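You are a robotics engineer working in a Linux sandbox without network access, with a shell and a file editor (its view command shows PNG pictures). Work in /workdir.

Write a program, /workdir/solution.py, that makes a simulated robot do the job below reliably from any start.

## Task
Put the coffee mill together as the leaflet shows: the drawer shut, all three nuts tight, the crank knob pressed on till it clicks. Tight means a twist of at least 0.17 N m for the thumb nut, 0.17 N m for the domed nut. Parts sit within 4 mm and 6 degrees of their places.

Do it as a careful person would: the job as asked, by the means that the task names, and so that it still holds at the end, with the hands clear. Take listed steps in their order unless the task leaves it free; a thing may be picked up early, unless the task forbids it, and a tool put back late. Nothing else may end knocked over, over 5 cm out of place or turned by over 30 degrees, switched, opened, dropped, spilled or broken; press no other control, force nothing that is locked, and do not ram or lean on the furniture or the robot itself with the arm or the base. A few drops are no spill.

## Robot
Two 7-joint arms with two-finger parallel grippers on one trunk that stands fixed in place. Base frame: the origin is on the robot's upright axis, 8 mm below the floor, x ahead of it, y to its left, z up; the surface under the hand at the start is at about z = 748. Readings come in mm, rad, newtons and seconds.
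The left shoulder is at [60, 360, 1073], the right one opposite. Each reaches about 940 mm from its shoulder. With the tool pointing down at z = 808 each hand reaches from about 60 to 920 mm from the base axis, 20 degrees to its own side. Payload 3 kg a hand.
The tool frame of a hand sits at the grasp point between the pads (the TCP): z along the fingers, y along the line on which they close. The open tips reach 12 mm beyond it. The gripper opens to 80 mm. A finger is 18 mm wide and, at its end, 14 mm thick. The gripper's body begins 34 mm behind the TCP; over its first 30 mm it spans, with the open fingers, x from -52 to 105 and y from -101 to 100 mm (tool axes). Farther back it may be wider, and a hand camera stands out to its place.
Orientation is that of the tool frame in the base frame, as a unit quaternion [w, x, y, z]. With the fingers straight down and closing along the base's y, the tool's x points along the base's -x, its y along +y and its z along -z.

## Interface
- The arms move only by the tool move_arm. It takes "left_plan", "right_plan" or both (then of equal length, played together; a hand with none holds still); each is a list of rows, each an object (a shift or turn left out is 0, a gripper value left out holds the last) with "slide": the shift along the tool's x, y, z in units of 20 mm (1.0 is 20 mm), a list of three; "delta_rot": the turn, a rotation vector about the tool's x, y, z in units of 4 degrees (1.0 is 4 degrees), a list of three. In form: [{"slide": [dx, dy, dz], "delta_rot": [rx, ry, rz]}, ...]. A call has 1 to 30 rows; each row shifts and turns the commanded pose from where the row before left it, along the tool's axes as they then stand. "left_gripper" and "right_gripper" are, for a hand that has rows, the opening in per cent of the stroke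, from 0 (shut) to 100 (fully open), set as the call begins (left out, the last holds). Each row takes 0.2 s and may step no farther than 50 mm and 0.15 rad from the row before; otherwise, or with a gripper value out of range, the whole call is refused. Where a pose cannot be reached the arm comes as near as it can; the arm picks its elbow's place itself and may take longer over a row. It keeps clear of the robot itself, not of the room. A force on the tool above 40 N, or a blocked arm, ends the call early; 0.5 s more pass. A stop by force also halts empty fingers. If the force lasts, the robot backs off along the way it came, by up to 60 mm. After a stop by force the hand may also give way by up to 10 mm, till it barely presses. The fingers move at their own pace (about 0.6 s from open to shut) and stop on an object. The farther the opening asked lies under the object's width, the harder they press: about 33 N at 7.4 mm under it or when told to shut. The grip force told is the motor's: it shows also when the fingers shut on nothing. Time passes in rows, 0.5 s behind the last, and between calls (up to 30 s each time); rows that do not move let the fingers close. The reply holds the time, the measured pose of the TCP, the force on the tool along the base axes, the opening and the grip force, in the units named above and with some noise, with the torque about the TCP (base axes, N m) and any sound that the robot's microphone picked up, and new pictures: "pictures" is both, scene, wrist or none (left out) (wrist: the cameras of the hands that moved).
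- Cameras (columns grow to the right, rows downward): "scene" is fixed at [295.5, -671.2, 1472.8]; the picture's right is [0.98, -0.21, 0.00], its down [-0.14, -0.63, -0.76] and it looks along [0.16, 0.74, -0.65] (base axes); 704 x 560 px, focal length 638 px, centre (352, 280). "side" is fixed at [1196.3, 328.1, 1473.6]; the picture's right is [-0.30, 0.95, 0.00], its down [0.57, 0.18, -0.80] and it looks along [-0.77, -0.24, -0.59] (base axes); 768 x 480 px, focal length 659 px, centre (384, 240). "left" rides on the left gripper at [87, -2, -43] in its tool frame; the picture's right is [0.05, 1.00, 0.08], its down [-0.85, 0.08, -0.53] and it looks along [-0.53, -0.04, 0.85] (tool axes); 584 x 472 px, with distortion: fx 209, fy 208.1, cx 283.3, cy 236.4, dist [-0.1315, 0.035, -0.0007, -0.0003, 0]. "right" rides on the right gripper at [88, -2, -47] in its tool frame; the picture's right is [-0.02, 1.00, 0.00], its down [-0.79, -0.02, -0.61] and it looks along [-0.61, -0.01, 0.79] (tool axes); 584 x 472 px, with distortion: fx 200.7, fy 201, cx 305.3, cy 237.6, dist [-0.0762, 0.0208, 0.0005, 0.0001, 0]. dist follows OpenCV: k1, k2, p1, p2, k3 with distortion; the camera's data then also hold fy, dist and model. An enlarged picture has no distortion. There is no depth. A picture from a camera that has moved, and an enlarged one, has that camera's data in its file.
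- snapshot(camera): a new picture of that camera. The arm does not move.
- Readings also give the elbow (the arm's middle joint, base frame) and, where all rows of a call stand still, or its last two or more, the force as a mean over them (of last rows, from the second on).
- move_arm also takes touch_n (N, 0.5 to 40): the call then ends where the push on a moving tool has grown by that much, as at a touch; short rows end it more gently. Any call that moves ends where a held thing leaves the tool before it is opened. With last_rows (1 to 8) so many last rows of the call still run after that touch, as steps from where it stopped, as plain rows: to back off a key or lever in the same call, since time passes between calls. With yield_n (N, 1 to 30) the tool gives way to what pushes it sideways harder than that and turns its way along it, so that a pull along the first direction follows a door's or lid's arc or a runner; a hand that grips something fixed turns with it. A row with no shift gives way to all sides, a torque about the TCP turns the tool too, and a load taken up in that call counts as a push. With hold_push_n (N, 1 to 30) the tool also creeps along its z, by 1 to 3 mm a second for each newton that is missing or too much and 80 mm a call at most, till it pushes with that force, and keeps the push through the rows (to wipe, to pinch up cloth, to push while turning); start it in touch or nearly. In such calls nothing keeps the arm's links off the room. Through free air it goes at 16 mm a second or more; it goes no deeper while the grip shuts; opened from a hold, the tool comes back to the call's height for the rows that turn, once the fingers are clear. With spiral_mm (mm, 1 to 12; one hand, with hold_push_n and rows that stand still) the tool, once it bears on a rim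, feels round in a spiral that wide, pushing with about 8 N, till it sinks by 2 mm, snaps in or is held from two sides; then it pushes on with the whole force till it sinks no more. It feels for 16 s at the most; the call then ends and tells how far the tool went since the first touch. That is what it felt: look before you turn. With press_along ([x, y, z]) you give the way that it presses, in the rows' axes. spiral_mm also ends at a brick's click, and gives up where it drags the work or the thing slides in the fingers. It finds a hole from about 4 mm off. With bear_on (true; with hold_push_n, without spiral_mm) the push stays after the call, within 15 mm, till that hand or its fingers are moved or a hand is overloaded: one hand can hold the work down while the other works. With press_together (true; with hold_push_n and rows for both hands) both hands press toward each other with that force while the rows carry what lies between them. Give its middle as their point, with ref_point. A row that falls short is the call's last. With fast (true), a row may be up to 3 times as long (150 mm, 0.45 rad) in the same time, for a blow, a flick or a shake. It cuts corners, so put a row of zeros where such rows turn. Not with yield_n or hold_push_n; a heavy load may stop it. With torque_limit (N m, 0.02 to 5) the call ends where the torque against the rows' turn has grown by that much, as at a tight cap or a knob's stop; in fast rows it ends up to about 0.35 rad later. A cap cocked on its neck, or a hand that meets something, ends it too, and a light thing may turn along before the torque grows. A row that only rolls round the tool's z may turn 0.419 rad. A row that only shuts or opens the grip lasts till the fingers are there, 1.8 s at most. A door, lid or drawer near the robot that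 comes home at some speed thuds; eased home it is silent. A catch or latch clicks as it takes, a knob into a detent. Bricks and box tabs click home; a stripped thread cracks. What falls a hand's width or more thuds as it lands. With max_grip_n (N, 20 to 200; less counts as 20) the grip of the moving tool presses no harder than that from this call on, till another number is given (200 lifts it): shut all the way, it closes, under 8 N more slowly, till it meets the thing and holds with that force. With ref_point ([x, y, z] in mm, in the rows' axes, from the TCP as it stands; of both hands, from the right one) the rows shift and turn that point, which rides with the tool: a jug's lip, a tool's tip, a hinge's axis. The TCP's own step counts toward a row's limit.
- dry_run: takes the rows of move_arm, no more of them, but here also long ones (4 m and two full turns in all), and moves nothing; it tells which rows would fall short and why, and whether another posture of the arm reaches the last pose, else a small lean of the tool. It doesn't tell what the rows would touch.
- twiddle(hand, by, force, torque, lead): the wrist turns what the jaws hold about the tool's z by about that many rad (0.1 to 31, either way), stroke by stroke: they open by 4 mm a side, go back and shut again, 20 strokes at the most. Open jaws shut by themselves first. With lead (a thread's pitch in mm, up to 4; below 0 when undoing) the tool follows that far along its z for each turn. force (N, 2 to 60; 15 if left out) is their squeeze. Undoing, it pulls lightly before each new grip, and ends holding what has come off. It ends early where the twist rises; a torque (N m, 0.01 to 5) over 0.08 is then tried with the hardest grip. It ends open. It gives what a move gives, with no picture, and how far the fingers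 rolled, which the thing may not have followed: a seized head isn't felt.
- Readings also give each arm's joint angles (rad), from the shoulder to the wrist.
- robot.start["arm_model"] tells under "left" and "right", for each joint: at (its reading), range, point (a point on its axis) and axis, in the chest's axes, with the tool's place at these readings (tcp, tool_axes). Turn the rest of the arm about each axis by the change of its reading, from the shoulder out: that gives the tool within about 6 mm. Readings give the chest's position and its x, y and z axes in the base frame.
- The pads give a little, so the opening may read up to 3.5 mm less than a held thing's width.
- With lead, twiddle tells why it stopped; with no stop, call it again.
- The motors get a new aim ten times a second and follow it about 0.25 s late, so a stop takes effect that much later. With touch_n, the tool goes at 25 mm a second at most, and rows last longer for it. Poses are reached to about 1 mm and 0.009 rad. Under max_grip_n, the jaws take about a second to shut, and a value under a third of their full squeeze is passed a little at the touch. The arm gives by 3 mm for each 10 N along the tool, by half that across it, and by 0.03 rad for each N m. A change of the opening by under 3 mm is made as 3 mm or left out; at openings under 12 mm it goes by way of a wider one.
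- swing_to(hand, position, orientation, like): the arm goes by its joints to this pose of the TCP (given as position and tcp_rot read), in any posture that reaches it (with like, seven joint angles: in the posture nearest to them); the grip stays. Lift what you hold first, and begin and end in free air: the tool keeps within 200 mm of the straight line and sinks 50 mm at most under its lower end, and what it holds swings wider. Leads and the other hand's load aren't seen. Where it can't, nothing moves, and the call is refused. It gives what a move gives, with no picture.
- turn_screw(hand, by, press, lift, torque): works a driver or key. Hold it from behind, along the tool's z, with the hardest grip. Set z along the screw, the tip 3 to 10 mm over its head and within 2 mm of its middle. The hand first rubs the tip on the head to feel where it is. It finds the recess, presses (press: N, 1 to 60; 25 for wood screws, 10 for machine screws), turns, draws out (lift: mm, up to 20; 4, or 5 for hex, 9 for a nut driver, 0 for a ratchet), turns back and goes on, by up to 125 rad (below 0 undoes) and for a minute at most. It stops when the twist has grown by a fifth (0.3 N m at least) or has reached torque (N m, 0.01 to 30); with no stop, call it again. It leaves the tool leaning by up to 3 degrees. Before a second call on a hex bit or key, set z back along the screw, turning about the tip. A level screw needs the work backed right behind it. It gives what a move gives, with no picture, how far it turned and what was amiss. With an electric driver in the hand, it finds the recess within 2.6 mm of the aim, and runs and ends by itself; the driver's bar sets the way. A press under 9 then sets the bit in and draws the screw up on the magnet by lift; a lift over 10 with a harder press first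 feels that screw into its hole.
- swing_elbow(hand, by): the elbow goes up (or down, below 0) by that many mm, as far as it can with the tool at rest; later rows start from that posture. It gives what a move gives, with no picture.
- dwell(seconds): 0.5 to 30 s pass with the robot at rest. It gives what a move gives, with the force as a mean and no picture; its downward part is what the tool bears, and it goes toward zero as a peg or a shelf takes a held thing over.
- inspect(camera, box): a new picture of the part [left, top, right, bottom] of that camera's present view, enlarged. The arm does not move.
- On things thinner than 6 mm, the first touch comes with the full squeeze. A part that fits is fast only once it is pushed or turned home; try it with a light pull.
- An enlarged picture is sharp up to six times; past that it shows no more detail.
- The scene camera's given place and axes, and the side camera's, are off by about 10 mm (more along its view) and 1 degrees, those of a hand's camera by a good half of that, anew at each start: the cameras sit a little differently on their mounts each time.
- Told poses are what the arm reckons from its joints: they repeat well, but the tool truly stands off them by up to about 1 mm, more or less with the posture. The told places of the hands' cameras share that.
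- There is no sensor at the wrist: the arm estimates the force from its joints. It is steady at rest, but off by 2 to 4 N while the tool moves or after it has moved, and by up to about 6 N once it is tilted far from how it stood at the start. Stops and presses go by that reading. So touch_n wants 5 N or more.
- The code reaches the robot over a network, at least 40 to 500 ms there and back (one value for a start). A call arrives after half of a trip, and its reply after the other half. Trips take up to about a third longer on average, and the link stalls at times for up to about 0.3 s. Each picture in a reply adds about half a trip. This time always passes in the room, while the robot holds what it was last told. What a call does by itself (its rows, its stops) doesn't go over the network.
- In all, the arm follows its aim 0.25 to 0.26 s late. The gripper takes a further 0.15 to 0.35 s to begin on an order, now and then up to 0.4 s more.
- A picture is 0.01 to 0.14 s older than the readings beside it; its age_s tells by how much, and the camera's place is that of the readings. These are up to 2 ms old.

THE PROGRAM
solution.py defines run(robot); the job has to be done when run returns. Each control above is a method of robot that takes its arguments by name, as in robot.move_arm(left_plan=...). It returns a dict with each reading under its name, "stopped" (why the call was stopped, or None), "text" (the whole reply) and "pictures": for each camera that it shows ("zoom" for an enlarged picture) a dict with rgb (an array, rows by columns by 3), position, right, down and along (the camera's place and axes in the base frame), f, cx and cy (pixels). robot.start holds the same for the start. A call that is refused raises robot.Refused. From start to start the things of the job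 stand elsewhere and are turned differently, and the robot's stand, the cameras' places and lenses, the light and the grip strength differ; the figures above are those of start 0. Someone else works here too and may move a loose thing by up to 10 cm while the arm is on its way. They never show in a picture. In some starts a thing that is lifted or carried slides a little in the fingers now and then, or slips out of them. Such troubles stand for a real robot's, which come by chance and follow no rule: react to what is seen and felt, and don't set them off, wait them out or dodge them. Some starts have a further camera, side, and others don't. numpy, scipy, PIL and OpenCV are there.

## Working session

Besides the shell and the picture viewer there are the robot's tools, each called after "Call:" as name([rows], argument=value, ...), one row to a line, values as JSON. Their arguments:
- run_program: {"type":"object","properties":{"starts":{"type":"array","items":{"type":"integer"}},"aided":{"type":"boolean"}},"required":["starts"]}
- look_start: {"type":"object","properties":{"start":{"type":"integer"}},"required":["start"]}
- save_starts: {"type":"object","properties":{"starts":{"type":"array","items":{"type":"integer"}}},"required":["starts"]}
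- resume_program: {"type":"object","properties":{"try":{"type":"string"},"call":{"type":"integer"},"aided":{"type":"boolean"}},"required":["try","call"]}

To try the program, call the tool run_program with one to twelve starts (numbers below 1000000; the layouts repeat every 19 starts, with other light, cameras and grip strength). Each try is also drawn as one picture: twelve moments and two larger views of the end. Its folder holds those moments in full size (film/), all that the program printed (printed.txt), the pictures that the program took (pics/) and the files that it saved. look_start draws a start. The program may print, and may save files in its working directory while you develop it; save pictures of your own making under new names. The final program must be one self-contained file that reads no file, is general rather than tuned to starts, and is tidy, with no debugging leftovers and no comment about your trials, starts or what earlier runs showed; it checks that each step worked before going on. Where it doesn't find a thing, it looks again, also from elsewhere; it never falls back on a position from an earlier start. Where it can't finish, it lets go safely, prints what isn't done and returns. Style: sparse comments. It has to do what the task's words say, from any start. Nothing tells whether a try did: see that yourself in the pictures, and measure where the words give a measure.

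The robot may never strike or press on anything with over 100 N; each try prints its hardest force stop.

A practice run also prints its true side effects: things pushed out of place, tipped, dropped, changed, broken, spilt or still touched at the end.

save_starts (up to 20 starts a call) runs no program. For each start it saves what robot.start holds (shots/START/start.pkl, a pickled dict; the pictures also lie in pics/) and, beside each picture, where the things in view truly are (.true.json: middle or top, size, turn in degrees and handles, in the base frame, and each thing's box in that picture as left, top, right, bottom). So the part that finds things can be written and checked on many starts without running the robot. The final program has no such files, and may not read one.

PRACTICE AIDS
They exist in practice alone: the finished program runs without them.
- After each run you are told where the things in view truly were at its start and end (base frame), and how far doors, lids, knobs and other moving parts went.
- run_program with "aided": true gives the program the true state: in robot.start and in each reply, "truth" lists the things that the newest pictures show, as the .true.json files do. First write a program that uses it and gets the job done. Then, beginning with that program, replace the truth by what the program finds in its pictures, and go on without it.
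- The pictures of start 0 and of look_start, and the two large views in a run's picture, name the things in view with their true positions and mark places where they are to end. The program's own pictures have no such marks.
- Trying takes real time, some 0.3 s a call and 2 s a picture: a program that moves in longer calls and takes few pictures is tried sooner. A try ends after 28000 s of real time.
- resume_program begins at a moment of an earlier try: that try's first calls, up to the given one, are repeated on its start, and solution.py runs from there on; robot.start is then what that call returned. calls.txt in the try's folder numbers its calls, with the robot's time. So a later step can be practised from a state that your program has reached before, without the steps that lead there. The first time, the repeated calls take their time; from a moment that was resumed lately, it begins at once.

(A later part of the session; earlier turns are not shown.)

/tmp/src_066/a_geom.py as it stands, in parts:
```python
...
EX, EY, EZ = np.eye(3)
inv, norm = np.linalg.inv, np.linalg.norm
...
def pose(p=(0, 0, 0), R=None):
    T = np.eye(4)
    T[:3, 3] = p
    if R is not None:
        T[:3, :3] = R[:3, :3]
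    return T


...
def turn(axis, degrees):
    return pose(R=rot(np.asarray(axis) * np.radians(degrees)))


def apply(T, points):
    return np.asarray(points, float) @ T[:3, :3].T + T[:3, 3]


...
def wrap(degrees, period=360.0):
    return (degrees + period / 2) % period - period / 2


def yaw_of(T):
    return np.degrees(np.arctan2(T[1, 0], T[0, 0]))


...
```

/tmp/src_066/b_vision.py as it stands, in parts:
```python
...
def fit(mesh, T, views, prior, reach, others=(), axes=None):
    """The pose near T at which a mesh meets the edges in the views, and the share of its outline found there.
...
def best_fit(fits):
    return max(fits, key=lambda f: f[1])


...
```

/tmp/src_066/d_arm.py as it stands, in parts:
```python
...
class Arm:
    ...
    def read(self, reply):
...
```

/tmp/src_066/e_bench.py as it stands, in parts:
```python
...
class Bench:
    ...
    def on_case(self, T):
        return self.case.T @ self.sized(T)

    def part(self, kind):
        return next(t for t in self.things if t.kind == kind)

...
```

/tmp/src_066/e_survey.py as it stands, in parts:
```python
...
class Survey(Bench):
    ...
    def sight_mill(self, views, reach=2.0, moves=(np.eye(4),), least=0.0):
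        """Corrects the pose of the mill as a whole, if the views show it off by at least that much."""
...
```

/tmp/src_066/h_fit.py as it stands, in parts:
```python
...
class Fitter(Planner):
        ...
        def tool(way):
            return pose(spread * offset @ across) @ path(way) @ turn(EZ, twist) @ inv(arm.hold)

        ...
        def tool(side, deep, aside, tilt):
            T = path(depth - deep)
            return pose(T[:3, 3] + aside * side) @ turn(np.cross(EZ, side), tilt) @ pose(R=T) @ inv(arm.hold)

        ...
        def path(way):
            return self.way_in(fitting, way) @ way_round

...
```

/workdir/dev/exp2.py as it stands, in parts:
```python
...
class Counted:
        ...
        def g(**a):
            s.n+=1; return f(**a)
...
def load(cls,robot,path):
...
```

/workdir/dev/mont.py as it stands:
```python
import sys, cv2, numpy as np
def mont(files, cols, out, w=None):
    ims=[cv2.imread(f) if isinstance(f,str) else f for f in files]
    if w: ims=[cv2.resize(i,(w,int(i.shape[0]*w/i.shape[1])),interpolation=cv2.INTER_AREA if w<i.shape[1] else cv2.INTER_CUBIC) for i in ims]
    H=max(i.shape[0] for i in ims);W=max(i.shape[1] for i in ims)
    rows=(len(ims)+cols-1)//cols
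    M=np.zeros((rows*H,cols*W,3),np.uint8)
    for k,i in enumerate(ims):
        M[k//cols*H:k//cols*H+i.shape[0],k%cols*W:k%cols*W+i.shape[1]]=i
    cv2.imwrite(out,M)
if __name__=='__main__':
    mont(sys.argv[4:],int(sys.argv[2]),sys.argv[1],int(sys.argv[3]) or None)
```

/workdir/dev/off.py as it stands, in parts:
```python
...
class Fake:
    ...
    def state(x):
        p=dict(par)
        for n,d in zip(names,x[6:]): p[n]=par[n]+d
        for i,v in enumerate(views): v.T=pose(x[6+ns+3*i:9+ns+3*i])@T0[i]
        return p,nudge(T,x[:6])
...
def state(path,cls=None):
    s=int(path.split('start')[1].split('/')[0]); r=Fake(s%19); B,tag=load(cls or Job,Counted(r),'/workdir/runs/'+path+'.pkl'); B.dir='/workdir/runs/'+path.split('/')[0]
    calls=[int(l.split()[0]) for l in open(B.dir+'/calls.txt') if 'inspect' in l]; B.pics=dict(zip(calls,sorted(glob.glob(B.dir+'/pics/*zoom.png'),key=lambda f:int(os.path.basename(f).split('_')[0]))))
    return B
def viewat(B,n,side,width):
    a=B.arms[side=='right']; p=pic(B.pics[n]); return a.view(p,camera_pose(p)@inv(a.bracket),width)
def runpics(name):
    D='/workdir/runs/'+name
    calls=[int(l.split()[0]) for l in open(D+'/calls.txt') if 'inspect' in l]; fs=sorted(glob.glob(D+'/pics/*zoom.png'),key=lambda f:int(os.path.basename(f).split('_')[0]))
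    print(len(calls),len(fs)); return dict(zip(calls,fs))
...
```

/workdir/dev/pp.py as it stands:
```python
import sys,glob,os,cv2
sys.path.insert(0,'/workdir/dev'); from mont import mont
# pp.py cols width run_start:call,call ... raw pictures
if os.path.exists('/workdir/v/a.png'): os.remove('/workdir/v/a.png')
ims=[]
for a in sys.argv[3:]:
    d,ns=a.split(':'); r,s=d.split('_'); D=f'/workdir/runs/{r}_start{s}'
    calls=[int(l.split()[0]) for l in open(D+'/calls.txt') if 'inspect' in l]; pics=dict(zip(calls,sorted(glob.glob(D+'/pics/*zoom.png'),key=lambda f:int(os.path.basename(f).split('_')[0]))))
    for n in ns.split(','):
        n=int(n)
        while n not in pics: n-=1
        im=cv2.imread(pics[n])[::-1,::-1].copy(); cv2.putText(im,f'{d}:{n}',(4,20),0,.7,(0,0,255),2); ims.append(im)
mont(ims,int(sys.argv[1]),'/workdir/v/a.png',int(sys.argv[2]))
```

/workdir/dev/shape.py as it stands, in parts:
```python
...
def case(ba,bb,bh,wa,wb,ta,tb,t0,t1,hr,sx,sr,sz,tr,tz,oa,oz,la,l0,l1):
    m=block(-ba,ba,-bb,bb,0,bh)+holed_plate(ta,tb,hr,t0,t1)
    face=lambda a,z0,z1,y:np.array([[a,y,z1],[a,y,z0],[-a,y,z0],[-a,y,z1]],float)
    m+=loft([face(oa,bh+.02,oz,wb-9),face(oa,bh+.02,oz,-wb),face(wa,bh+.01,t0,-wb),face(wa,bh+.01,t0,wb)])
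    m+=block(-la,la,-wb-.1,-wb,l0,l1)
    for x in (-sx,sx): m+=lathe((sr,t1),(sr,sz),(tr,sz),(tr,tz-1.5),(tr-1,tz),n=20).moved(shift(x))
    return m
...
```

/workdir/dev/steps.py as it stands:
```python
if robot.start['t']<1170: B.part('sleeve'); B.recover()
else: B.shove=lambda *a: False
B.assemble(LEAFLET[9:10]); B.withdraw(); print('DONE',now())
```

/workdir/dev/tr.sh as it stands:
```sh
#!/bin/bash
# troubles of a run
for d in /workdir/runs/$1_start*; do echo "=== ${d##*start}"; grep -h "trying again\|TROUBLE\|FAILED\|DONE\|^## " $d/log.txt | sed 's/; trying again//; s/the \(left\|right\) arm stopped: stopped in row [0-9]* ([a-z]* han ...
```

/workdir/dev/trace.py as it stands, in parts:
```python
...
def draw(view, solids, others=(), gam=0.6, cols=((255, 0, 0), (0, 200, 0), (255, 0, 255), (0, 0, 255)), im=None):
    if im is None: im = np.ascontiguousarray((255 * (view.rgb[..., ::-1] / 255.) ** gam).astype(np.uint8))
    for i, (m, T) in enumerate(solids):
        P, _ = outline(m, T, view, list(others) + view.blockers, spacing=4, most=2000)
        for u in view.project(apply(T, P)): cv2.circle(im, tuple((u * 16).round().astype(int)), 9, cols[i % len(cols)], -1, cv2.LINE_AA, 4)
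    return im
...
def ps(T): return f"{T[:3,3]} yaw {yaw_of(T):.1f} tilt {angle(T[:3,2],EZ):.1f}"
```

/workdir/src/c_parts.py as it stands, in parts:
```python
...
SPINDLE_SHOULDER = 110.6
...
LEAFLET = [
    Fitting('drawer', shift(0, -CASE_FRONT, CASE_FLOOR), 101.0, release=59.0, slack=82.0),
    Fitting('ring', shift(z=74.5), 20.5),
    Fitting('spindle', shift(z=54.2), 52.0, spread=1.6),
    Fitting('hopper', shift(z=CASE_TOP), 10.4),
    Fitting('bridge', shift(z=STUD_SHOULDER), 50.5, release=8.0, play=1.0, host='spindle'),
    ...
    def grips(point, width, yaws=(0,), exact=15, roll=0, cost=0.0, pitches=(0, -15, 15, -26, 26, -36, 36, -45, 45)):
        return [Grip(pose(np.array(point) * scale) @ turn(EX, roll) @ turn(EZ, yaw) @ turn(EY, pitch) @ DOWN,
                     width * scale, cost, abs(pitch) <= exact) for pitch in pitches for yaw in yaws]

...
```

Call:
run_program(starts=[168,172,167,169])

```text
start 168: the program ran to its end; ended at 1819 s after 888 calls; force stops 0; side effects: none; picture: runs/068_start168/film.png
truly, at the start (base frame, mm): mill case middle [620.0, 184.0, 817.0], turned -76.0 degrees; grounds drawer middle [474.0, 303.0, 758.0], turned -95.0 degrees; burr ring middle [684.0, 497.0, 751.0], turned 104.0 degrees; burr spindle middle [495.0, 168.0, 805.0], turned 82.0 degrees; bean hopper middle [549.0, 481.0, 759.0], turned 118.0 degrees; bridge bar middle [672.0, -37.0, 752.0], turned -50.0 degrees; half lid middle [512.0, -148.0, 747.0], turned -166.0 degrees; half lid middle [615.0, -210.0, 747.0], turned -12.0 degrees; spacer sleeve middle [618.0, 299.0, 741.0], turned 168.0 degrees; setting ring middle [788.0, -116.0, 739.0], turned 152.0 degrees; crank arm middle [473.0, 20.0, 747.0], turned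 96.0 degrees; thumb nut middle [522.0, 28.0, 741.0], turned -145.0 degrees; thumb nut middle [405.0, 191.0, 741.0], turned 177.0 degrees; domed nut middle [499.0, 79.0, 744.0], turned -121.0 degrees; crank knob middle [659.0, 76.0, 749.0], turned 12.0 degrees; parts rest middle [660.0, -43.0, 742.0], turned -55.0 degrees
truly, at the end (base frame, mm): mill case middle [561.0, 182.0, 817.0], turned -121.0 degrees; grounds drawer middle [543.0, 193.0, 770.0], turned -121.0 degrees; burr ring middle [561.0, 181.0, 826.0], turned 58.0 degrees; burr spindle middle [561.0, 182.0, 860.0], turned 145.0 degrees; bean hopper middle [562.0, 182.0, 855.0], turned 86.0 degrees; bridge bar middle [561.0, 182.0, 883.0], turned -121.0 degrees; half lid middle [535.0, 199.0, 885.0], turned 59.0 degrees; half lid middle [588.0, 167.0, 885.0], turned -121.0 degrees; spacer sleeve middle [561.0, 182.0, 894.0], turned -132.0 degrees; setting ring middle [561.0, 182.0, 905.0], turned -123.0 degrees; crank arm middle [541.0, 146.0, 921.0], turned -119.0 degrees; thumb nut middle [531.0, 131.0, 893.0], turned -158.0 degrees; thumb nut middle [592.0, 233.0, 893.0], turned 86.0 degrees; domed nut middle [561.0, 182.0, 929.0], turned 165.0 degrees; crank knob middle [519.0, 107.0, 937.0], turned 95.0 degrees

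start 172: the program ran to its end; ended at 1434 s after 769 calls; force stops 0; side effects: none; picture: runs/068_start172/film.png
truly, at the start (base frame, mm): mill case middle [610.0, 125.0, 822.0], turned -95.0 degrees; grounds drawer middle [584.0, 478.0, 766.0], turned -170.0 degrees; burr ring middle [789.0, 188.0, 759.0], turned -124.0 degrees; burr spindle middle [560.0, 317.0, 811.0], turned 86.0 degrees; bean hopper middle [445.0, 126.0, 766.0], turned -29.0 degrees; bridge bar middle [718.0, -79.0, 760.0], turned -87.0 degrees; half lid middle [542.0, -227.0, 755.0], turned 30.0 degrees; half lid middle [477.0, -8.0, 755.0], turned 3.0 degrees; spacer sleeve middle [771.0, 118.0, 749.0], turned -163.0 degrees; setting ring middle [461.0, -62.0, 747.0], turned 29.0 degrees; crank arm middle [779.0, -23.0, 755.0], turned -58.0 degrees; thumb nut middle [565.0, -37.0, 749.0], turned 109.0 degrees; thumb nut middle [426.0, 237.0, 749.0], turned 125.0 degrees; domed nut middle [716.0, -251.0, 752.0], turned -141.0 degrees; crank knob middle [457.0, -261.0, 757.0], turned -90.0 degrees; spindle holder middle [641.0, 341.0, 754.0], turned -127.0 degrees
truly, at the end (base frame, mm): mill case middle [613.0, 126.0, 822.0], turned -96.0 degrees; grounds drawer middle [592.0, 129.0, 777.0], turned -96.0 degrees; burr ring middle [613.0, 126.0, 831.0], turned -146.0 degrees; burr spindle middle [613.0, 126.0, 863.0], turned -10.0 degrees; bean hopper middle [613.0, 126.0, 858.0], turned -3.0 degrees; bridge bar middle [613.0, 126.0, 885.0], turned -96.0 degrees; half lid middle [643.0, 123.0, 887.0], turned -96.0 degrees; half lid middle [582.0, 129.0, 887.0], turned 85.0 degrees; spacer sleeve middle [613.0, 126.0, 895.0], turned 138.0 degrees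; setting ring middle [613.0, 126.0, 906.0], turned 82.0 degrees; crank arm middle [610.0, 86.0, 922.0], turned -94.0 degrees; thumb nut middle [607.0, 69.0, 895.0], turned -153.0 degrees; thumb nut middle [618.0, 183.0, 895.0], turned -146.0 degrees; domed nut middle [613.0, 126.0, 929.0], turned -152.0 degrees; crank knob middle [607.0, 43.0, 937.0], turned -110.0 degrees

start 167: the program ran to its end; ended at 1541 s after 822 calls; force stops 1, the hardest at 40 N; side effects: none; picture: runs/068_start167/film.png
truly, at the start (base frame, mm): mill case middle [535.0, 180.0, 818.0], turned -66.0 degrees; grounds drawer middle [426.0, 335.0, 761.0], turned 79.0 degrees; burr ring middle [663.0, 472.0, 755.0], turned 140.0 degrees; burr spindle middle [665.0, 365.0, 807.0], turned 16.0 degrees; bean hopper middle [462.0, 465.0, 762.0], turned 102.0 degrees; bridge bar middle [637.0, 38.0, 756.0], turned -78.0 degrees; half lid middle [595.0, -167.0, 750.0], turned -124.0 degrees; half lid middle [448.0, -97.0, 750.0], turned 137.0 degrees; spacer sleeve middle [659.0, 210.0, 745.0], turned -33.0 degrees; setting ring middle [391.0, 86.0, 742.0], turned 130.0 degrees; crank arm middle [736.0, -155.0, 751.0], turned -61.0 degrees; thumb nut middle [444.0, 117.0, 745.0], turned -115.0 degrees; thumb nut middle [481.0, 35.0, 745.0], turned -107.0 degrees; domed nut middle [707.0, -189.0, 748.0], turned 127.0 degrees; crank knob middle [348.0, -8.0, 752.0], turned -47.0 degrees; spindle holder middle [543.0, 389.0, 750.0], turned -46.0 degrees
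truly, at the end (base frame, mm): mill case middle [533.0, 219.0, 818.0], turned -82.0 degrees; grounds drawer middle [512.0, 217.0, 773.0], turned -82.0 degrees; burr ring middle [533.0, 219.0, 827.0], turned 114.0 degrees; burr spindle middle [533.0, 220.0, 859.0], turned 4.0 degrees; bean hopper middle [533.0, 219.0, 854.0], turned 50.0 degrees; bridge bar middle [533.0, 219.0, 881.0], turned -82.0 degrees; half lid middle [503.0, 215.0, 883.0], turned 98.0 degrees; half lid middle [563.0, 223.0, 883.0], turned -82.0 degrees; spacer sleeve middle [533.0, 219.0, 891.0], turned 91.0 degrees; setting ring middle [533.0, 220.0, 902.0], turned -175.0 degrees; crank arm middle [540.0, 180.0, 918.0], turned -81.0 degrees; thumb nut middle [525.0, 276.0, 891.0], turned -14.0 degrees; thumb nut middle [541.0, 162.0, 891.0], turned -34.0 degrees; domed nut middle [533.0, 220.0, 926.0], turned 70.0 degrees; crank knob middle [547.0, 137.0, 933.0], turned -101.0 degrees; spindle holder middle [543.0, 389.0, 750.0], turned -46.0 degrees

start 169: the program ran to its end; ended at 1489 s after 818 calls; force stops 0; side effects: none; picture: runs/068_start169/film.png
truly, at the start (base frame, mm): mill case middle [483.0, 63.0, 832.0], turned -108.0 degrees; grounds drawer middle [479.0, 256.0, 772.0], turned 148.0 degrees; burr ring middle [595.0, 352.0, 765.0], turned 69.0 degrees; burr spindle middle [768.0, 278.0, 821.0], turned -161.0 degrees; bean hopper middle [457.0, 473.0, 773.0], turned -130.0 degrees; bridge bar middle [597.0, -126.0, 766.0], turned 76.0 degrees; half lid middle [531.0, -330.0, 761.0], turned 162.0 degrees; half lid middle [316.0, -184.0, 761.0], turned -15.0 degrees; spacer sleeve middle [350.0, 165.0, 755.0], turned -166.0 degrees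; setting ring middle [397.0, -91.0, 752.0], turned 116.0 degrees; crank arm middle [654.0, 12.0, 761.0], turned -104.0 degrees; thumb nut middle [459.0, -239.0, 755.0], turned 61.0 degrees; thumb nut middle [419.0, -195.0, 755.0], turned -80.0 degrees; domed nut middle [682.0, -153.0, 758.0], turned 21.0 degrees; crank knob middle [356.0, -275.0, 763.0], turned 115.0 degrees; spindle holder middle [644.0, 266.0, 760.0], turned -134.0 degrees
truly, at the end (base frame, mm): mill case middle [484.0, 62.0, 832.0], turned -152.0 degrees; grounds drawer middle [473.0, 81.0, 784.0], turned -152.0 degrees; burr ring middle [483.0, 62.0, 842.0], turned 8.0 degrees; burr spindle middle [484.0, 62.0, 877.0], turned -156.0 degrees; bean hopper middle [483.0, 63.0, 871.0], turned -150.0 degrees; bridge bar middle [483.0, 62.0, 900.0], turned 28.0 degrees; half lid middle [467.0, 91.0, 902.0], turned 28.0 degrees; half lid middle [498.0, 34.0, 902.0], turned -152.0 degrees; spacer sleeve middle [483.0, 62.0, 911.0], turned 167.0 degrees; setting ring middle [483.0, 62.0, 922.0], turned 115.0 degrees; crank arm middle [446.0, 41.0, 939.0], turned -151.0 degrees; thumb nut middle [538.0, 90.0, 911.0], turned 18.0 degrees; thumb nut middle [430.0, 33.0, 911.0], turned -140.0 degrees; domed nut middle [483.0, 62.0, 947.0], turned -31.0 degrees; crank knob middle [405.0, 19.0, 955.0], turned -50.0 degrees
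```

```bash
cd /workdir; dev/tr.sh 068 | cut -c1-170; grep -h -B4 -A1 "blocked\|leant\|above 40\|force on" runs/068_start1*/log.txt | cut -c1-420 | head -30; echo; grep -n "in hole" runs/068_start168/log.txt | cut -c1-90 | head -34; for f in runs/06[168]_start*/log.txt; do echo -n "$(echo $f | cut -c6-17):$(grep -c 'in hole' $f) "; done
```

```text
=== 167
DONE t=1541 n=822
=== 168
the lid is not where it was t=1034 n=488 fit_part>fetch>take 
DONE t=1819 n=888
=== 169
DONE t=1489 n=818
=== 172
DONE t=1434 n=769
== saved 224 (12, None) t=408 n=224
take spindle left 1.0 lean 0 open 14 t=408 n=224
  see spindle [664.37 364.96 738.21] yaw -82.7 tilt 0.0 0.56 0.0
  see spindle [664.36 365.15 738.21] yaw -83.6 tilt 0.0 0.57 0.0
   > 420.4 left stopped in row 1 (left hand): the force on the tool passed its limit at 40 N (the readings are from after the stop); the commanded pose is now the measured one
  width 6.1 6.2 29.5 z -0.6

061_start138:0 061_start139:4 061_start140:10 061_start141:0 061_start142:3 061_start143:0 061_start144:1 061_start145:0 061_start146:1 061_start147:3 061_start148:1 061_start149:0 066_start150:2 066_start151:0 066_start152:3 066_start153:0 066_start154:0 066_start155:4 066_start156:1 066_start157:4 066_start158:0 066_start159:2 066_start160:2 066_start161:1 068_start167:0 068_start168:0 068_start169:0 068_start172:0 
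```

```bash
cd /workdir && grep -h "#DEV" src/*.py | grep -v "^ *print(" | cut -c1-150; cat > dev/seq.py <<'EOF'
import sys,glob,json,os
D='/workdir/runs/'+sys.argv[1]; lo,hi=map(int,sys.argv[2:4]); mode=sys.argv[4] if len(sys.argv)>4 else ''
L=[l.split() for l in open(D+'/calls.txt')]; fs=iter(sorted(glob.glob(D+'/pics/*zoom.json'),key=lambda f:int(os.path.basename(f).split('_')[0])))
t0=0; out=[]; last=None
for n,t,_,k in (l[:4] for l in L):
    n,t=int(n),float(t); f=next(fs) if k=='inspect' else None
    if lo<=n<=hi:
        if f:
            p=[round(v) for v in json.load(open(f))['position']]
            out.append('i' if p==last or mode else f'I{n}{p}'.replace(' ','')); last=p
        else: out.append((k[0] if k=='move_arm' else k[6].upper()) if mode else ('' if k=='move_arm' else k[6].upper())+f'{t-t0:.1f}')
        if mode and n%100==0: out.append(f'\n{n} ')
    t0=t
print(('' if mode else ' ').join(out))
EOF
python3 dev/seq.py 067_start172 0 900 s; echo; python3 dev/seq.py 068_start172 0 900 s; python3 dev/pp.py 4 380 067_168:329,336,343,351,358,366,374,382
```

```text
    outline.last = pairs[k][keep], part[keep]  #DEV
        self.source = outline.last  #DEV
    trace_fit(mesh, T, posed(x), views, others, quality)  #DEV
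        self.force = np.array(reply[self.side + '_ft_force'])  #DEV
        self.torque = np.array(reply[self.side + '_torque'])  #DEV
        trace_reply(self, reply)  #DEV
        q = self.q  #DEV
        except self.robot.Refused as why:  #DEV
            return False  #DEV
        trace_picture(self, reply)  #DEV
        except Trouble as trouble:  #DEV
                on_trouble(self, trouble)  #DEV
            save(self, (15 - len(self.mill()) + 1, thing))  #DEV
            save(self, (len(undone), None))  #DEV
mmmmmmiiiiiimmmmiiiiiimTiiiiiimmmimimimiiiiiiimmmimimimiiiiiiimimimimimimimmmimmmimimimmmmmmmmimmmmm
100 mimimmmmmmmiiimiimmmmimmmimiimTTmiimmmmmmimmmimiimmmimimmmmmmmiiimiimmmmmmmimiimimimmmmmmmiiimiimmmm
200 mmmimiimimimmmmmmmmiiimiimmmmmmmmimiimmmimimmmmmmmmmiiimiimmmmmimmmmmmmimmmmmmmmmmmmmimiimmmimimmmmm
300 immiiimiimmmmmmimiimiimimmmmmmmmmmmmmmmmmmmmmmmmmmmmmmmmmimiimmmimimmmmimmmmiiimiimmmmmmimiimmmiimim
400 mmmmmmmmmmmmmmmmmmmmmmmmmmmmmimiimmmimimmmmmmmmmmiiimiimmmmmmimiimTmimimmmmmmiiimiimmmmmmimiimimimmm
500 mmimmiiimiimmmmmmmmmmmmmmimiimimimmmmmimmiiimiimmmmmimiimmmimimmmmmmmimmmmmmTmimimmmmmiiimiimmmmmmim
600 iimmmimimmmmimmmmiiimiimmmmmimiimmmiimimmEmmmmmmmmmTmiiiiiiimiiiiiimimmmiimimmEmmmmmmmmmmmmmmmmmmmmm
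700 mmmmmmmmmmmmmmmmmmmmmmmmmmmmmmmmmmmmmmmmmmmmmmmmmmmmmmmmmTimiimiimiimimmmmmmmiimimimmmmmimmEiiimiimm
800 mmmmmmimiimiimimmmmmmimiimmmiimmmm

mmmmmmiiiiiimmmmiiiiiimTiiiiiimmmimimimiiiiiiimmmimimimiiiiiiimimimimimimimimmmimmmimimimmmmmmmmimmm
100 mmmimimmmmmmmEiiimiimmmmimmmimiimTTmiimmmmmmimmmimiimmmimimmmmmmmiiimiimmmmmmimiimimimmmmmmmiiimiimm
200 mmmmmimiimimimmmmmmmmiiimiimmmmmmimiimmmimimmmmmmmmiiimiimmmmmmmmmmmimiimimimmmmmimmiiimiimmmmmmimii
300 miimimmmmmmmmmmmmmmmmmmmmmmmmmmmmmmmmmimiimmmimimmmmmimmiiimiimmmmmmimiimiimimmmmmmmmmmmmmmmmmmmmmmm
400 mmmmmmmmmmimiimmmimimmmmmmmmmmiiimiimmmmmmimiimTmimimmmmmmmiiimiimmmmmmimiimimimmmmmimmiiimiimmmmmmm
500 mmmmmmmimiimimimmmmmimmiiimiimmmmmimiimimimmmmmmmiiimiimmmmmimiimmmimimmmmmimmmmiiimiimmmmmmimiimiim
600 immEmmmmmmmmmmmmmmmmmmmmmmmmmmmmmmmmmmmmmmmmmmmmmmmmmmmmmmmmmmmmmmmmmmmmmmmmmmmmmmTimiimiimiimimmmmm
700 mmiimimimmmmmimmiiimiimmmmmmimiimiimimmmmmmimiimTmiimiimimmmmmmiimmmm
```

View /workdir/v/a.png

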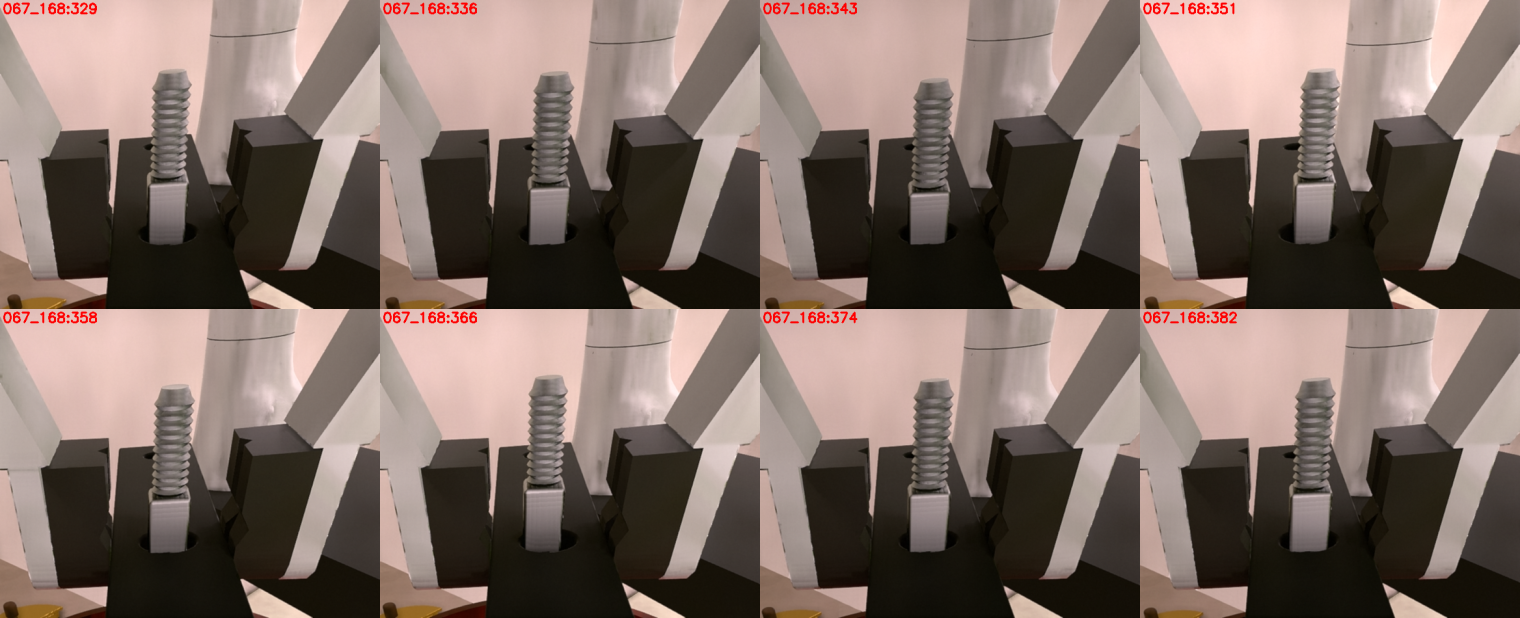

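```bash
cd /workdir && python3 dev/seq.py 067_start168 300 400; awk '/^take bridge/{f=1} f{print} /mounted bridge/{exit}' runs/068_start168/log.txt | cut -c1-170 | head -24; python3 dev/seq.py 067_start172 636 680; for f in runs/06[168]_start*/log.txt; do awk '/^take bridge/{f=1} f&&/down to/{printf "%s ", $3} f&&/in hole/{printf "| "} /mounted bridge/{exit}' $f | cut -c1-150; echo; done | grep .
```

```text
2.0 I301[475,277,928] 2.0 I303[475,277,983] I304[475,277,982] 5.3 I306[617,32,881] 2.3 I308[616,31,821] 1.6 2.6 1.3 1.3 1.8 2.2 4.9 I316[630,244,1050] I317[630,244,1049] i 2.1 I320[629,244,1000] i 3.2 1.3 1.2 5.9 2.2 2.3 1.4 I329[607,258,963] 1.8 1.2 2.0 2.3 2.2 1.6 I336[606,256,963] 1.8 1.3 1.8 2.2 2.2 1.6 I343[607,256,964] 1.8 1.3 1.2 2.1 2.3 2.2 1.6 I351[609,257,963] 1.8 1.3 2.0 2.3 2.2 1.6 I358[607,255,964] 1.8 1.3 1.2 2.0 2.2 2.3 1.4 I366[608,258,963] 2.0 1.2 1.2 2.2 2.2 2.4 1.6 I374[606,253,963] 1.8 1.2 1.2 1.9 2.3 2.3 1.4 I382[605,253,963] 1.8 1.2 1.3 1.9 2.2 2.2 1.7 I390[604,253,963] 1.8 1.2 1.2 1.9 2.3 2.2 1.5 I398[604,253,964] 1.7 1.3
take bridge left 1.4 lean 0 open 14 t=643 n=317
  see bridge [671.24 -37.15 748.99] yaw -50.2 tilt 0.0 0.73 0.0
  see bridge [671.35 -36.8  748.99] yaw -50.1 tilt 0.0 0.74 0.0
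  width 20.9 20.9 28.4 z 12.9
   > 668.9 left left hand out of reach, approached as far as the arm can: row 1
  elbow left -113 -6 [ 0.13  0.11  0.22  2.12 -0.03  0.92 -1.74] (np.float64(1.9351792492556712), np.float64(0.41932435468834417))
  inhand [0.09 0.14 0.07] yaw 0.2 tilt 0.4 0.71 20.9 vs grip [0.03 0.02 0.52] yaw -0.1 tilt 0.4
  mill [-0.12  0.19  0.3 ] yaw -0.1 tilt 0.0 0.67
  mill [ 0.03 -0.06 -0.3 ] yaw 0.0 tilt 0.0 0.64
  host [ 0.02  0.05 54.08] yaw 91.3 tilt 0.2 [  0.15  -0.4  194.08] [(-29, 0.32), (-46, 0.28), (-18, 0.31), (-62, 0.25), (-1, 0.27), (11, 0.29)] 
  inhand [ 0.23 -0.09  0.21] yaw 0.0 tilt 0.2 0.61 20.9 vs grip [-0.25 -0.08  0.31] yaw -0.1 tilt 0.2
  down to 14.07 [-0.12  0.24] [ 2.6  1.2 -2. ] t=686 n=339
  down to 4.87 [ 0.15 -0.16] [ 1.7  1.9 -1.5] t=691 n=342
  mill [-0.14 -0.03  0.1 ] yaw -0.0 tilt 0.0 0.7
  over bridge [ -0.1    0.06 144.45] yaw -0.1 tilt 0.2 [0.7, 0.7, 0.7, 0.69, 0.66, 0.44, 0.38, 0.29, 0.27, 0.19, 0.17, 0.17, 0.17, 0.16] 
 mounted bridge [-0.08  0.11  0.2 ] t=697 n=348
I636[652,205,1073] i 2.0 I639[652,206,1013] 2.1 4.1 E1.0 1.8 4.0 1.1 2.4 2.9 1.1 2.4 2.9 3.2 T1.7 2.4 I654[579,208,1145] i i i i i i 1.4 I662[578,208,1145] i i i i i 1.6 I669[579,208,1104] 2.8 2.3 4.8 I673[647,41,1077] i 2.1 I676[647,41,1018] 2.0 4.1 E1.0 1.9
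15.78 5.68 
22.46 | 22.96 | 22.76 | 22.76 | 22.76 14.06 4.76 
21.41 | 21.41 | 21.11 | 21.31 | 21.21 | 21.21 | 21.51 | 21.21 | 21.01 | 21.21 | 14.71 4.21 
22.09 14.09 4.29 
21.44 | 20.55 | 21.45 | 15.35 4.54 
22.55 | 22.55 15.05 5.05 
14.92 4.02 
20.67 | 13.77 4.77 
22.5 | 22.49 | 22.5 | 15.1 4.1 
21.0 | 14.8 5.1 
14.28 4.87 
20.7 | 20.8 | 14.5 5.3 
13.81 4.61 
21.95 | 21.85 | 21.85 | 14.15 3.55 
14.84 5.54 
15.15 5.15 
21.12 | 20.92 | 20.51 | 20.92 | 21.02 13.82 4.92 
21.6 | 14.8 3.7 
21.73 | 22.73 | 22.73 | 22.53 | 14.53 4.73 
14.06 5.07 
21.53 | 21.33 | 13.63 4.73 
20.41 | 20.92 | 21.21 13.61 4.31 
21.5 | 21.6 15.1 4.2 
13.45 4.05 
14.07 4.87 
14.97 5.07 
21.04 14.03 5.43 
```

```bash
cd /workdir && ls runs/068_start168/*.pkl | tr '\n' ' ' | sed 's/runs.068_start168.//g'; cat > /tmp/b.py <<'EOF'
exec(open('/workdir/dev/off.py').read())
B=state('068_start168/state_317'); B.pics=runpics('067_start168'); a=B.arms[0]; print(B.scale,B.table,ps(B.case.T))
br,sp=B.part('bridge'),B.part('spindle'); g=B.grips['bridge'][0]
sh=SPINDLE_SHOULDER*B.scale*EZ; ims=[]
v=viewat(B,317,'left',20.9); v2=viewat(B,320,'left',20.9); B.sight_mill([v],4); print(ps(B.case.T))
for n in (321,329,336,343,351,358,366,374,382,390,398,406,413,421,429,449,457):
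    v=viewat(B,n,'left',20.9); tool=v.blockers[0][1]
    T,q=fit(br.mesh,tool@inv(g.G),[v],(0.8,0.5,0.6,0.3,3,2),3,axes=tool)
    if n==321: hold=inv(tool)@T; print('hold',ps(hold@g.G),q); continue
    T=tool@hold
    if abs(wrap(yaw_of(T)-yaw_of(B.case.T)))>90: T=T@turn(EZ,180)
    v.blockers.append((br.mesh,T))
    fs=[fit(sp.mesh,pose(T[:3,3]+z*EZ)@turn(EZ,y)@pose(-sh),[v],[.5,.5,2,0,0,5],2) for z in (-2,-4,-6) for y in range(0,90,15)]
    S,q2=best_fit(fs)
    print(n,'bridge',ps(inv(B.on_case(LEAFLET[4].seat))@T),'shoulder in bridge',apply(inv(T)@S,sh),round(q2,2))
    if n in (329,374,429): ims.append(np.ascontiguousarray(draw(v,[(sp.mesh,S)],im=draw(viewat(B,n,'left',20.9),[(br.mesh,T)]))[::-1,::-1]))
mont(ims,3,'/workdir/v/a.png',500)
EOF
python3 /tmp/b.py
```

```text
state_175.pkl state_203.pkl state_223.pkl state_253.pkl state_282.pkl state_317.pkl state_348.pkl state_378.pkl state_418.pkl state_447.pkl state_484.pkl state_488.pkl state_532.pkl state_561.pkl state_603.pkl state_634.pkl state_662.pkl state_693.pkl state_810.pkl state_861.pkl state_879.pkl state_90.pkl 173 173
1.007868302680457 736.046461160773 [561.15 182.12 735.59] yaw -120.6 tilt 0.0
  mill [-1.2   0.03  0.27] yaw -0.3 tilt 0.0 0.27Traceback (most recent call last):
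  File "/tmp/b.py", line 5, in <module>
    v=viewat(B,317,'left',20.9); v2=viewat(B,320,'left',20.9); B.sight_mill([v],4); print(ps(B.case.T))
                                                               ~~~~~~~~~~~~^^^^^^^
  File "/workdir/src/e_survey.py", line 370, in sight_mill
    raise Trouble('the mill is not where it was', self.case)
Trouble: the mill is not where it was
```

View /workdir/v/a.png

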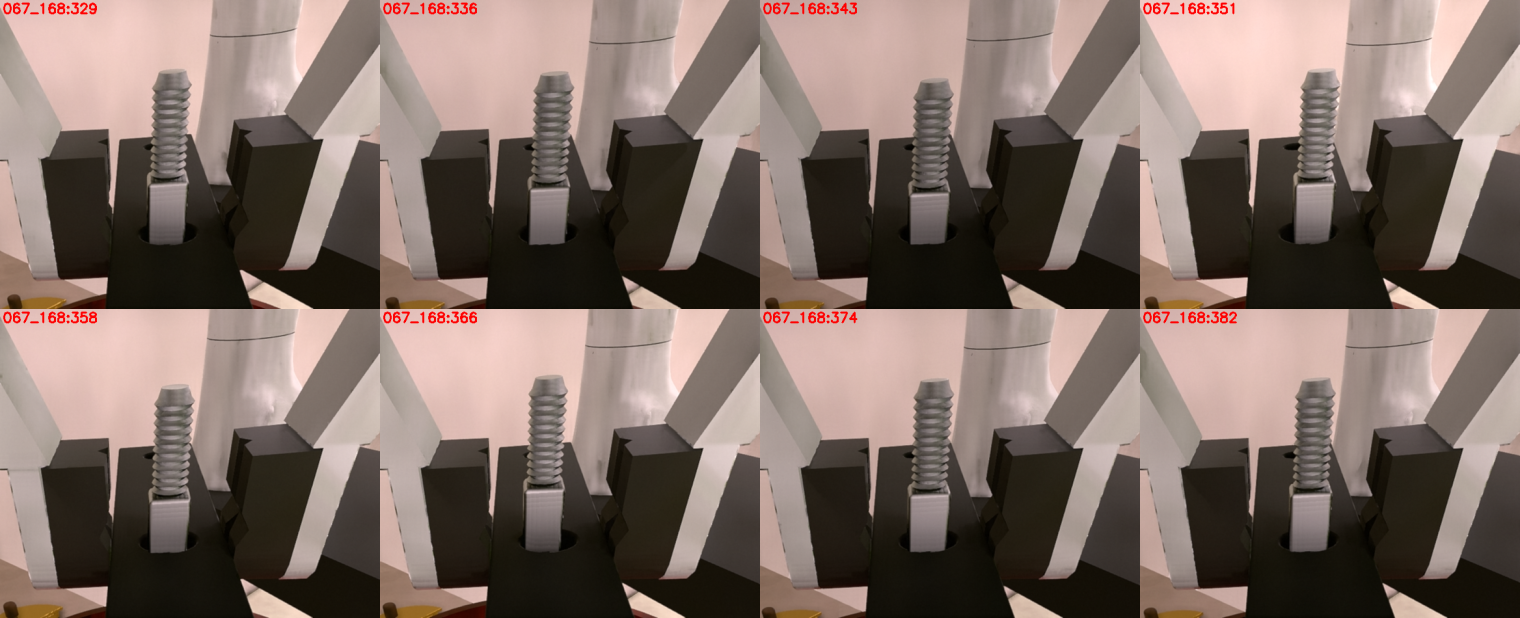

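```bash
cd /workdir && sed -i "s/; B.sight_mill(\[v\],4)/; v.blockers.append((br.mesh,v.blockers[0][1]@inv(g.G))); B.case.leeway=1; B.sight_mill([v],4)/" /tmp/b.py && python3 /tmp/b.py
```

```text
173 173
1.007868302680457 736.046461160773 [561.15 182.12 735.59] yaw -120.6 tilt 0.0
  mill [-1.2   0.01  0.29] yaw -0.4 tilt 0.0 0.56
[561.77 183.15 735.87] yaw -121.1 tilt 0.0
hold [-0.58  0.18  0.44] yaw 0.1 tilt 0.5 0.6601073448531509
329 bridge [ 0.34 -0.55 23.62] yaw 0.1 tilt 0.5 shoulder in bridge [-0.08  0.4  -2.64] 0.53
336 bridge [ 3.23 -0.64 23.79] yaw 0.1 tilt 0.3 shoulder in bridge [ 0.44  0.19 -2.91] 0.56
343 bridge [ 3.29 -0.27 24.27] yaw -0.2 tilt 0.4 shoulder in bridge [ 0.31  0.04 -3.55] 0.57
351 bridge [ 1.28  0.47 23.72] yaw -0.2 tilt 0.4 shoulder in bridge [-0.69 -0.57 -2.62] 0.54
358 bridge [ 3.03 -0.07 23.88] yaw -0.3 tilt 0.6 shoulder in bridge [ 0.36  0.09 -3.26] 0.59
366 bridge [ 0.4  -1.05 23.49] yaw -0.3 tilt 0.1 shoulder in bridge [-0.06  1.16 -2.33] 0.53
374 bridge [ 5.74 -0.72 23.6 ] yaw -0.5 tilt 0.2 shoulder in bridge [ 0.65  0.08 -2.68] 0.53
382 bridge [ 6.21 -0.74 23.84] yaw -0.3 tilt 0.6 shoulder in bridge [ 0.44 -0.23 -2.61] 0.53
390 bridge [ 6.85 -1.76 23.66] yaw -0.3 tilt 0.2 shoulder in bridge [ 0.75  0.36 -2.68] 0.52
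398 bridge [ 6.6  -1.21 23.75] yaw -0.3 tilt 0.7 shoulder in bridge [ 0.82  0.22 -2.55] 0.53
406 bridge [ 8.51 -1.01 24.17] yaw -0.2 tilt 0.4 shoulder in bridge [-0.27 -0.42 -2.96] 0.5
413 bridge [ 8.97 -1.2  24.27] yaw -0.2 tilt 0.4 shoulder in bridge [-0.25 -0.39 -3.01] 0.49
421 bridge [ 9.68 -1.17 24.02] yaw -0.2 tilt 0.3 shoulder in bridge [-0.29  0.01 -2.86] 0.49
429 bridge [10.69 -1.98 24.59] yaw -0.2 tilt 0.3 shoulder in bridge [-0.26 -0.47 -2.95] 0.47
449 bridge [14.17 -3.83 24.5 ] yaw 0.1 tilt 0.4 shoulder in bridge [ 0.2   0.81 -2.92] 0.5
457 bridge [14.3  -2.87 24.64] yaw -0.4 tilt 0.6 shoulder in bridge [ 0.15 -0.47 -3.  ] 0.51
```

```bash
cd /workdir && for f in runs/046_start*/log.txt runs/06[168]_start*/log.txt; do awk '/^take bridge/{f=1} f&&/ host /{split($0,a,"[][]"); split(a[4],b," "); printf "H(%.1f,%.1f) ", b[1],b[2]} f&&/in hole/{split($0,a,"[][]"); split(a[2],r," "); split(a[4],b," "); printf "r(%.1f,%.1f)s(%.1f,%.1f,%.1f) ", r[1],r[2],b[1],b[2],b[3]} /mounted bridge/{exit}' $f; echo; done | grep "r(" | cut -c1-330; grep -h -A22 "^take bridge" runs/066_start155/log.txt | tail -14 | cut -c1-110; for s in 165 169 171; do python3 dev/seq.py 067_start$s 250 520 s | tr -d '\n'; echo; done
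```

```text
H(-0.4,0.1) r(1.4,0.1)s(-0.6,0.0,172.9) r(0.8,-0.3)s(-0.5,-0.0,173.1) r(-0.1,0.4)s(-0.7,0.2,172.9) 
H(0.8,-0.4) r(0.8,-1.4)s(0.1,-0.2,164.8) 
H(-0.4,0.1) r(-1.2,0.4)s(0.7,0.1,168.7) r(0.6,-0.2)s(0.6,0.4,168.4) r(-0.0,-1.3)s(0.2,0.3,168.3) r(0.5,-0.4)s(0.7,0.3,168.5) r(0.5,-0.2)s(0.5,0.4,168.4) r(1.3,-0.2)s(0.1,0.2,168.2) 
H(1.2,-0.4) r(-0.6,-0.7)s(1.0,0.0,165.7) r(0.7,-1.1)s(0.8,-0.1,165.8) 
H(0.7,-0.7) r(2.4,-0.7)s(-1.4,-0.3,160.3) 
H(-0.7,0.3) r(-0.5,0.8)s(-0.9,0.2,164.0) 
H(-0.2,-0.2) r(-0.9,0.9)s(-0.5,0.1,171.2) 
H(-1.3,1.2) r(-0.7,-0.8)s(-1.9,0.5,172.4) r(0.8,0.0)s(-1.6,0.7,172.2) r(1.1,0.8)s(-2.5,0.7,172.4) r(1.8,0.0)s(-1.1,0.5,172.0) 
H(-0.3,0.0) r(-0.3,-0.7)s(0.4,-0.0,163.9) r(0.6,-0.6)s(0.1,0.0,163.9) r(-0.9,-1.0)s(0.4,0.1,163.9) r(1.8,-0.0)s(-0.4,0.3,163.8) r(1.1,-0.7)s(-1.2,-0.0,163.7) r(0.1,-0.8)s(-0.4,0.0,163.7) r(-0.1,-0.7)s(-0.6,0.0,163.5) r(0.2,-1.0)s(-0.6,0.1,163.5) r(0.7,0.3)s(-0.8,0.2,163.5) r(-0.6,-1.6)s(-0.0,0.2,163.6) 
H(0.9,-0.7) r(0.9,-1.2)s(0.6,-0.5,167.4) r(0.2,-0.2)s(0.5,-0.4,167.4) r(1.0,-0.6)s(-0.2,-0.3,167.2) 
H(0.9,-0.8) r(0.7,-0.0)s(1.1,-0.5,172.6) 
H(-0.4,0.8) r(0.8,0.8)s(-0.1,0.6,162.0) 
H(0.2,0.2) r(0.3,-0.6)s(-0.0,-0.0,172.3) r(0.8,-1.4)s(0.1,0.2,172.3) r(0.9,-0.4)s(-0.5,0.2,172.2) 
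H(-0.8,0.4) r(1.3,0.2)s(-0.1,0.2,161.0) 
H(0.8,0.2) r(1.1,-0.6)s(0.8,0.6,168.8) r(1.4,-0.3)s(0.1,0.5,168.7) 
H(-0.3,-0.4) r(-0.4,-0.3)s(0.5,0.1,165.9) r(0.7,-1.0)s(0.6,-0.0,165.8) r(1.0,-0.8)s(-0.3,0.1,165.6) 
H(-0.1,0.3) r(0.3,0.0)s(-0.6,0.3,163.3) r(0.7,0.0)s(-0.1,0.2,163.1) r(0.2,-0.5)s(-0.3,0.4,163.2) r(0.9,1.0)s(-0.2,0.3,163.2) 
H(-0.9,-0.1) r(0.8,0.5)s(-0.0,-0.4,170.9) 
H(-0.4,0.8) r(0.3,-0.4)s(-0.6,0.5,173.2) r(0.0,0.2)s(-0.4,0.4,173.1) r(1.4,-0.0)s(-1.3,0.6,172.9) r(1.5,0.2)s(0.1,0.5,172.7) 
H(-0.2,-0.2) r(-1.0,-0.8)s(0.1,-0.1,164.0) r(0.4,-0.1)s(0.1,0.1,164.0) 
H(0.3,-0.1) r(-0.8,-0.6)s(0.7,-0.2,165.7) r(-0.6,-1.4)s(1.0,0.0,166.1) 
H(-0.5,0.5) r(-0.8,0.1)s(-0.2,0.5,167.9) 
  down to 21.12 [-0.29  0.13] [ 0.   0.4 -0.4] t=603 n=301
    peck -0.1 [0.3 0. ] [0.13 0.39] 0.0 [-1.8  0.5  5.8]
    peck 0.1 [ 0.36 -0.43] [ 0.51 -0.09] 0.0 [-1.1 -0.5  7.4]
  in hole [ 0.29  0.01 -2.61] [ -0.61   0.28 163.28]
  down to 20.92 [0.24 0.06] [ 0.4  0.3 -0.4] t=614 n=308
    peck -0.1 [-0.45  0.  ] [-0.44  0.01] 0.0 [-0.9  1.2  6.2]
    peck 0.1 [ 0.45 -0.3 ] [ 0.08 -0.32] 0.0 [-1.   0.2  4.3]
  in hole [ 0.68  0.03 -2.91] [ -0.05   0.17 163.09]
  down to 20.51 [-0.26 -0.06] [-0.2  0.4 -1.7] t=626 n=316
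    peck -0.41 [0.45 0.  ] [0.28 0.4 ] 0.0 [-0.8  1.   6.8]
    peck -0.41 [ 0.36 -0.43] [ 0.15 -0.03] 0.0 [-1.6  0.5  6.7]
  in hole [ 0.16 -0.46 -3.7 ] [ -0.34   0.36 163.18]
  down to 20.92 [-0.72  0.56] [ 0.   0.4 -0.1] t=638 n=324
    peck 0.0 [0. 0.] [ 0.05 -0.04] 0.0 [-0.9  0.6  7.3]
immmmmmiiimiimmmmmmmimiimimimmmmmmmEiiimiimmmmmmimi300 imimimmmmmmiiimiimmmmmmimmmmmmmimmmmmmmimmmmmmmimmmmmmmimmmmmmimmmmmmmimmmmmmmimmmmmmmimmmmmmmimmmmm400 mmimmmmmmimmmmmmmimmmmmmimmmmmmiiimiimmmmmmimmmmmmmmmmmimiimimimmmimmiiimiimmmmmmimiimiimimmmmmmmmmm500 mmmmmmmmmmmmmmmmmmmm
mmmmmmmmmiiimiimmmmmmimmmmmmimmmmmmmimmmmmmimmmmmmm300 immmmmmmimmmmmmmimmmmmmmimmmmmmimmmmmmmimmmmmimmmmmmimmmmmmmimmmmmmmimmmmmmiiimiimmmmmmmmmimiimimimm400 mmmimmiiimiimmmmmmimiimiimimmmmmmmmmmmmmmmmmmmmmmmmmmmmmmmmmmmimiimimimmmmmimmiiimiimmmmmmimiimiimim500 mmmmmmmmmmmmmmmmmmmm
mmmmmmmmmmmmmmmmmimiimimimmmmmmmmiiimiimmmmmmmmmmim300 iimTmimimmmmmmmmmiiimiimmmmmmmimmmmmmmimmmmmmmimmmmmmmimmmmmmmimmmmmmmimmmmmmmimmmmmmmimmmmmimmmmmmm400 immmmmmmmmmmmmmmmmmmmmmmmmmmmmiiimiimmmmmmmmmmmimiimimimmmmmimmiiimiimmmmmimiimiimimmmmmmmmmmmmmmmmm500 mmmmmmmmmmmmmmmmmmmm
```

```bash
cd /workdir && grep -c "bridge did not" runs/053_start*/printed.txt runs/0[46]*_start*/log.txt | grep -v ":0"; for d in runs/053_start* runs/067_start*; do python3 dev/seq.py $(basename $d) 0 2000 s | tr -d '\n0-9 ' | python3 -c "
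import re,sys; s=sys.stdin.read(); print('$(basename $d)'[:3]+'_'+'$(basename $d)'[9:],[m.group(1).count('i') for m in re.finditer(r'iiimii((?:m{4,}i(?=mmmm))+)',s)],end='  ')"; done; echo; python3 - <<'EOF'
import ast,glob
def names(fs):
    out=set()
    for f in fs:
        for n in ast.parse(open(f).read()).body:
            if isinstance(n,(ast.FunctionDef,ast.ClassDef)): out.add(n.name)
            elif isinstance(n,ast.Assign): out|={x.id for t in n.targets for x in ast.walk(t) if isinstance(x,ast.Name)}
            elif isinstance(n,ast.Import): out|={a.asname or a.name for a in n.names}
    return out
print(names(glob.glob('src/*.py'))&names(['dev/trace.py','dev/exp2.py']))
EOF
for s in 165:305:435 169:255:380 171:320:420; do IFS=: read a b c <<< $s; python3 dev/seq.py 067_start$a $b $c | grep -o "I[0-9]*\[[^]]*\]" | tr '\n' ' '; echo; done
```

```text
053_126 []  053_127 []  053_128 []  053_129 []  053_130 []  053_131 [5]  053_132 []  053_133 [6]  053_134 []  053_135 []  053_136 []  053_137 [9]  067_162 []  067_163 []  067_164 [2]  067_165 [14, 1]  067_166 []  067_167 []  067_168 [14, 14, 15]  067_169 [14]  067_170 []  067_171 [10]  067_172 [2]  067_173 [1]  
{'run'}
I305[795,198,831] I312[670,458,1057] I316[670,459,1007] I324[644,446,968] I332[645,447,967] I340[644,446,968] I348[644,447,968] I356[643,448,967] I363[643,448,969] I371[643,448,968] I379[644,449,969] I387[642,450,967] I395[643,449,968] I403[642,448,968] I410[642,449,967] I418[643,448,968] I425[644,446,968] I432[666,461,1054] 
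I259[398,41,1065] I261[398,41,1066] I263[398,41,1015] I264[398,41,1016] I271[408,18,979] I278[407,16,980] I286[407,16,979] I293[406,16,979] I301[407,17,980] I309[407,17,978] I317[408,16,980] I325[408,17,980] I332[407,17,979] I340[409,18,980] I346[408,18,980] I353[408,17,980] I369[408,16,980] I376[395,40,1066] I380[395,40,1017] 
I320[534,38,1061] I322[532,37,1014] I323[532,37,1013] I331[556,42,977] I339[555,45,976] I347[556,45,976] I355[555,45,977] I363[556,44,977] I371[555,45,976] I387[556,45,976] I393[556,46,977] 
```

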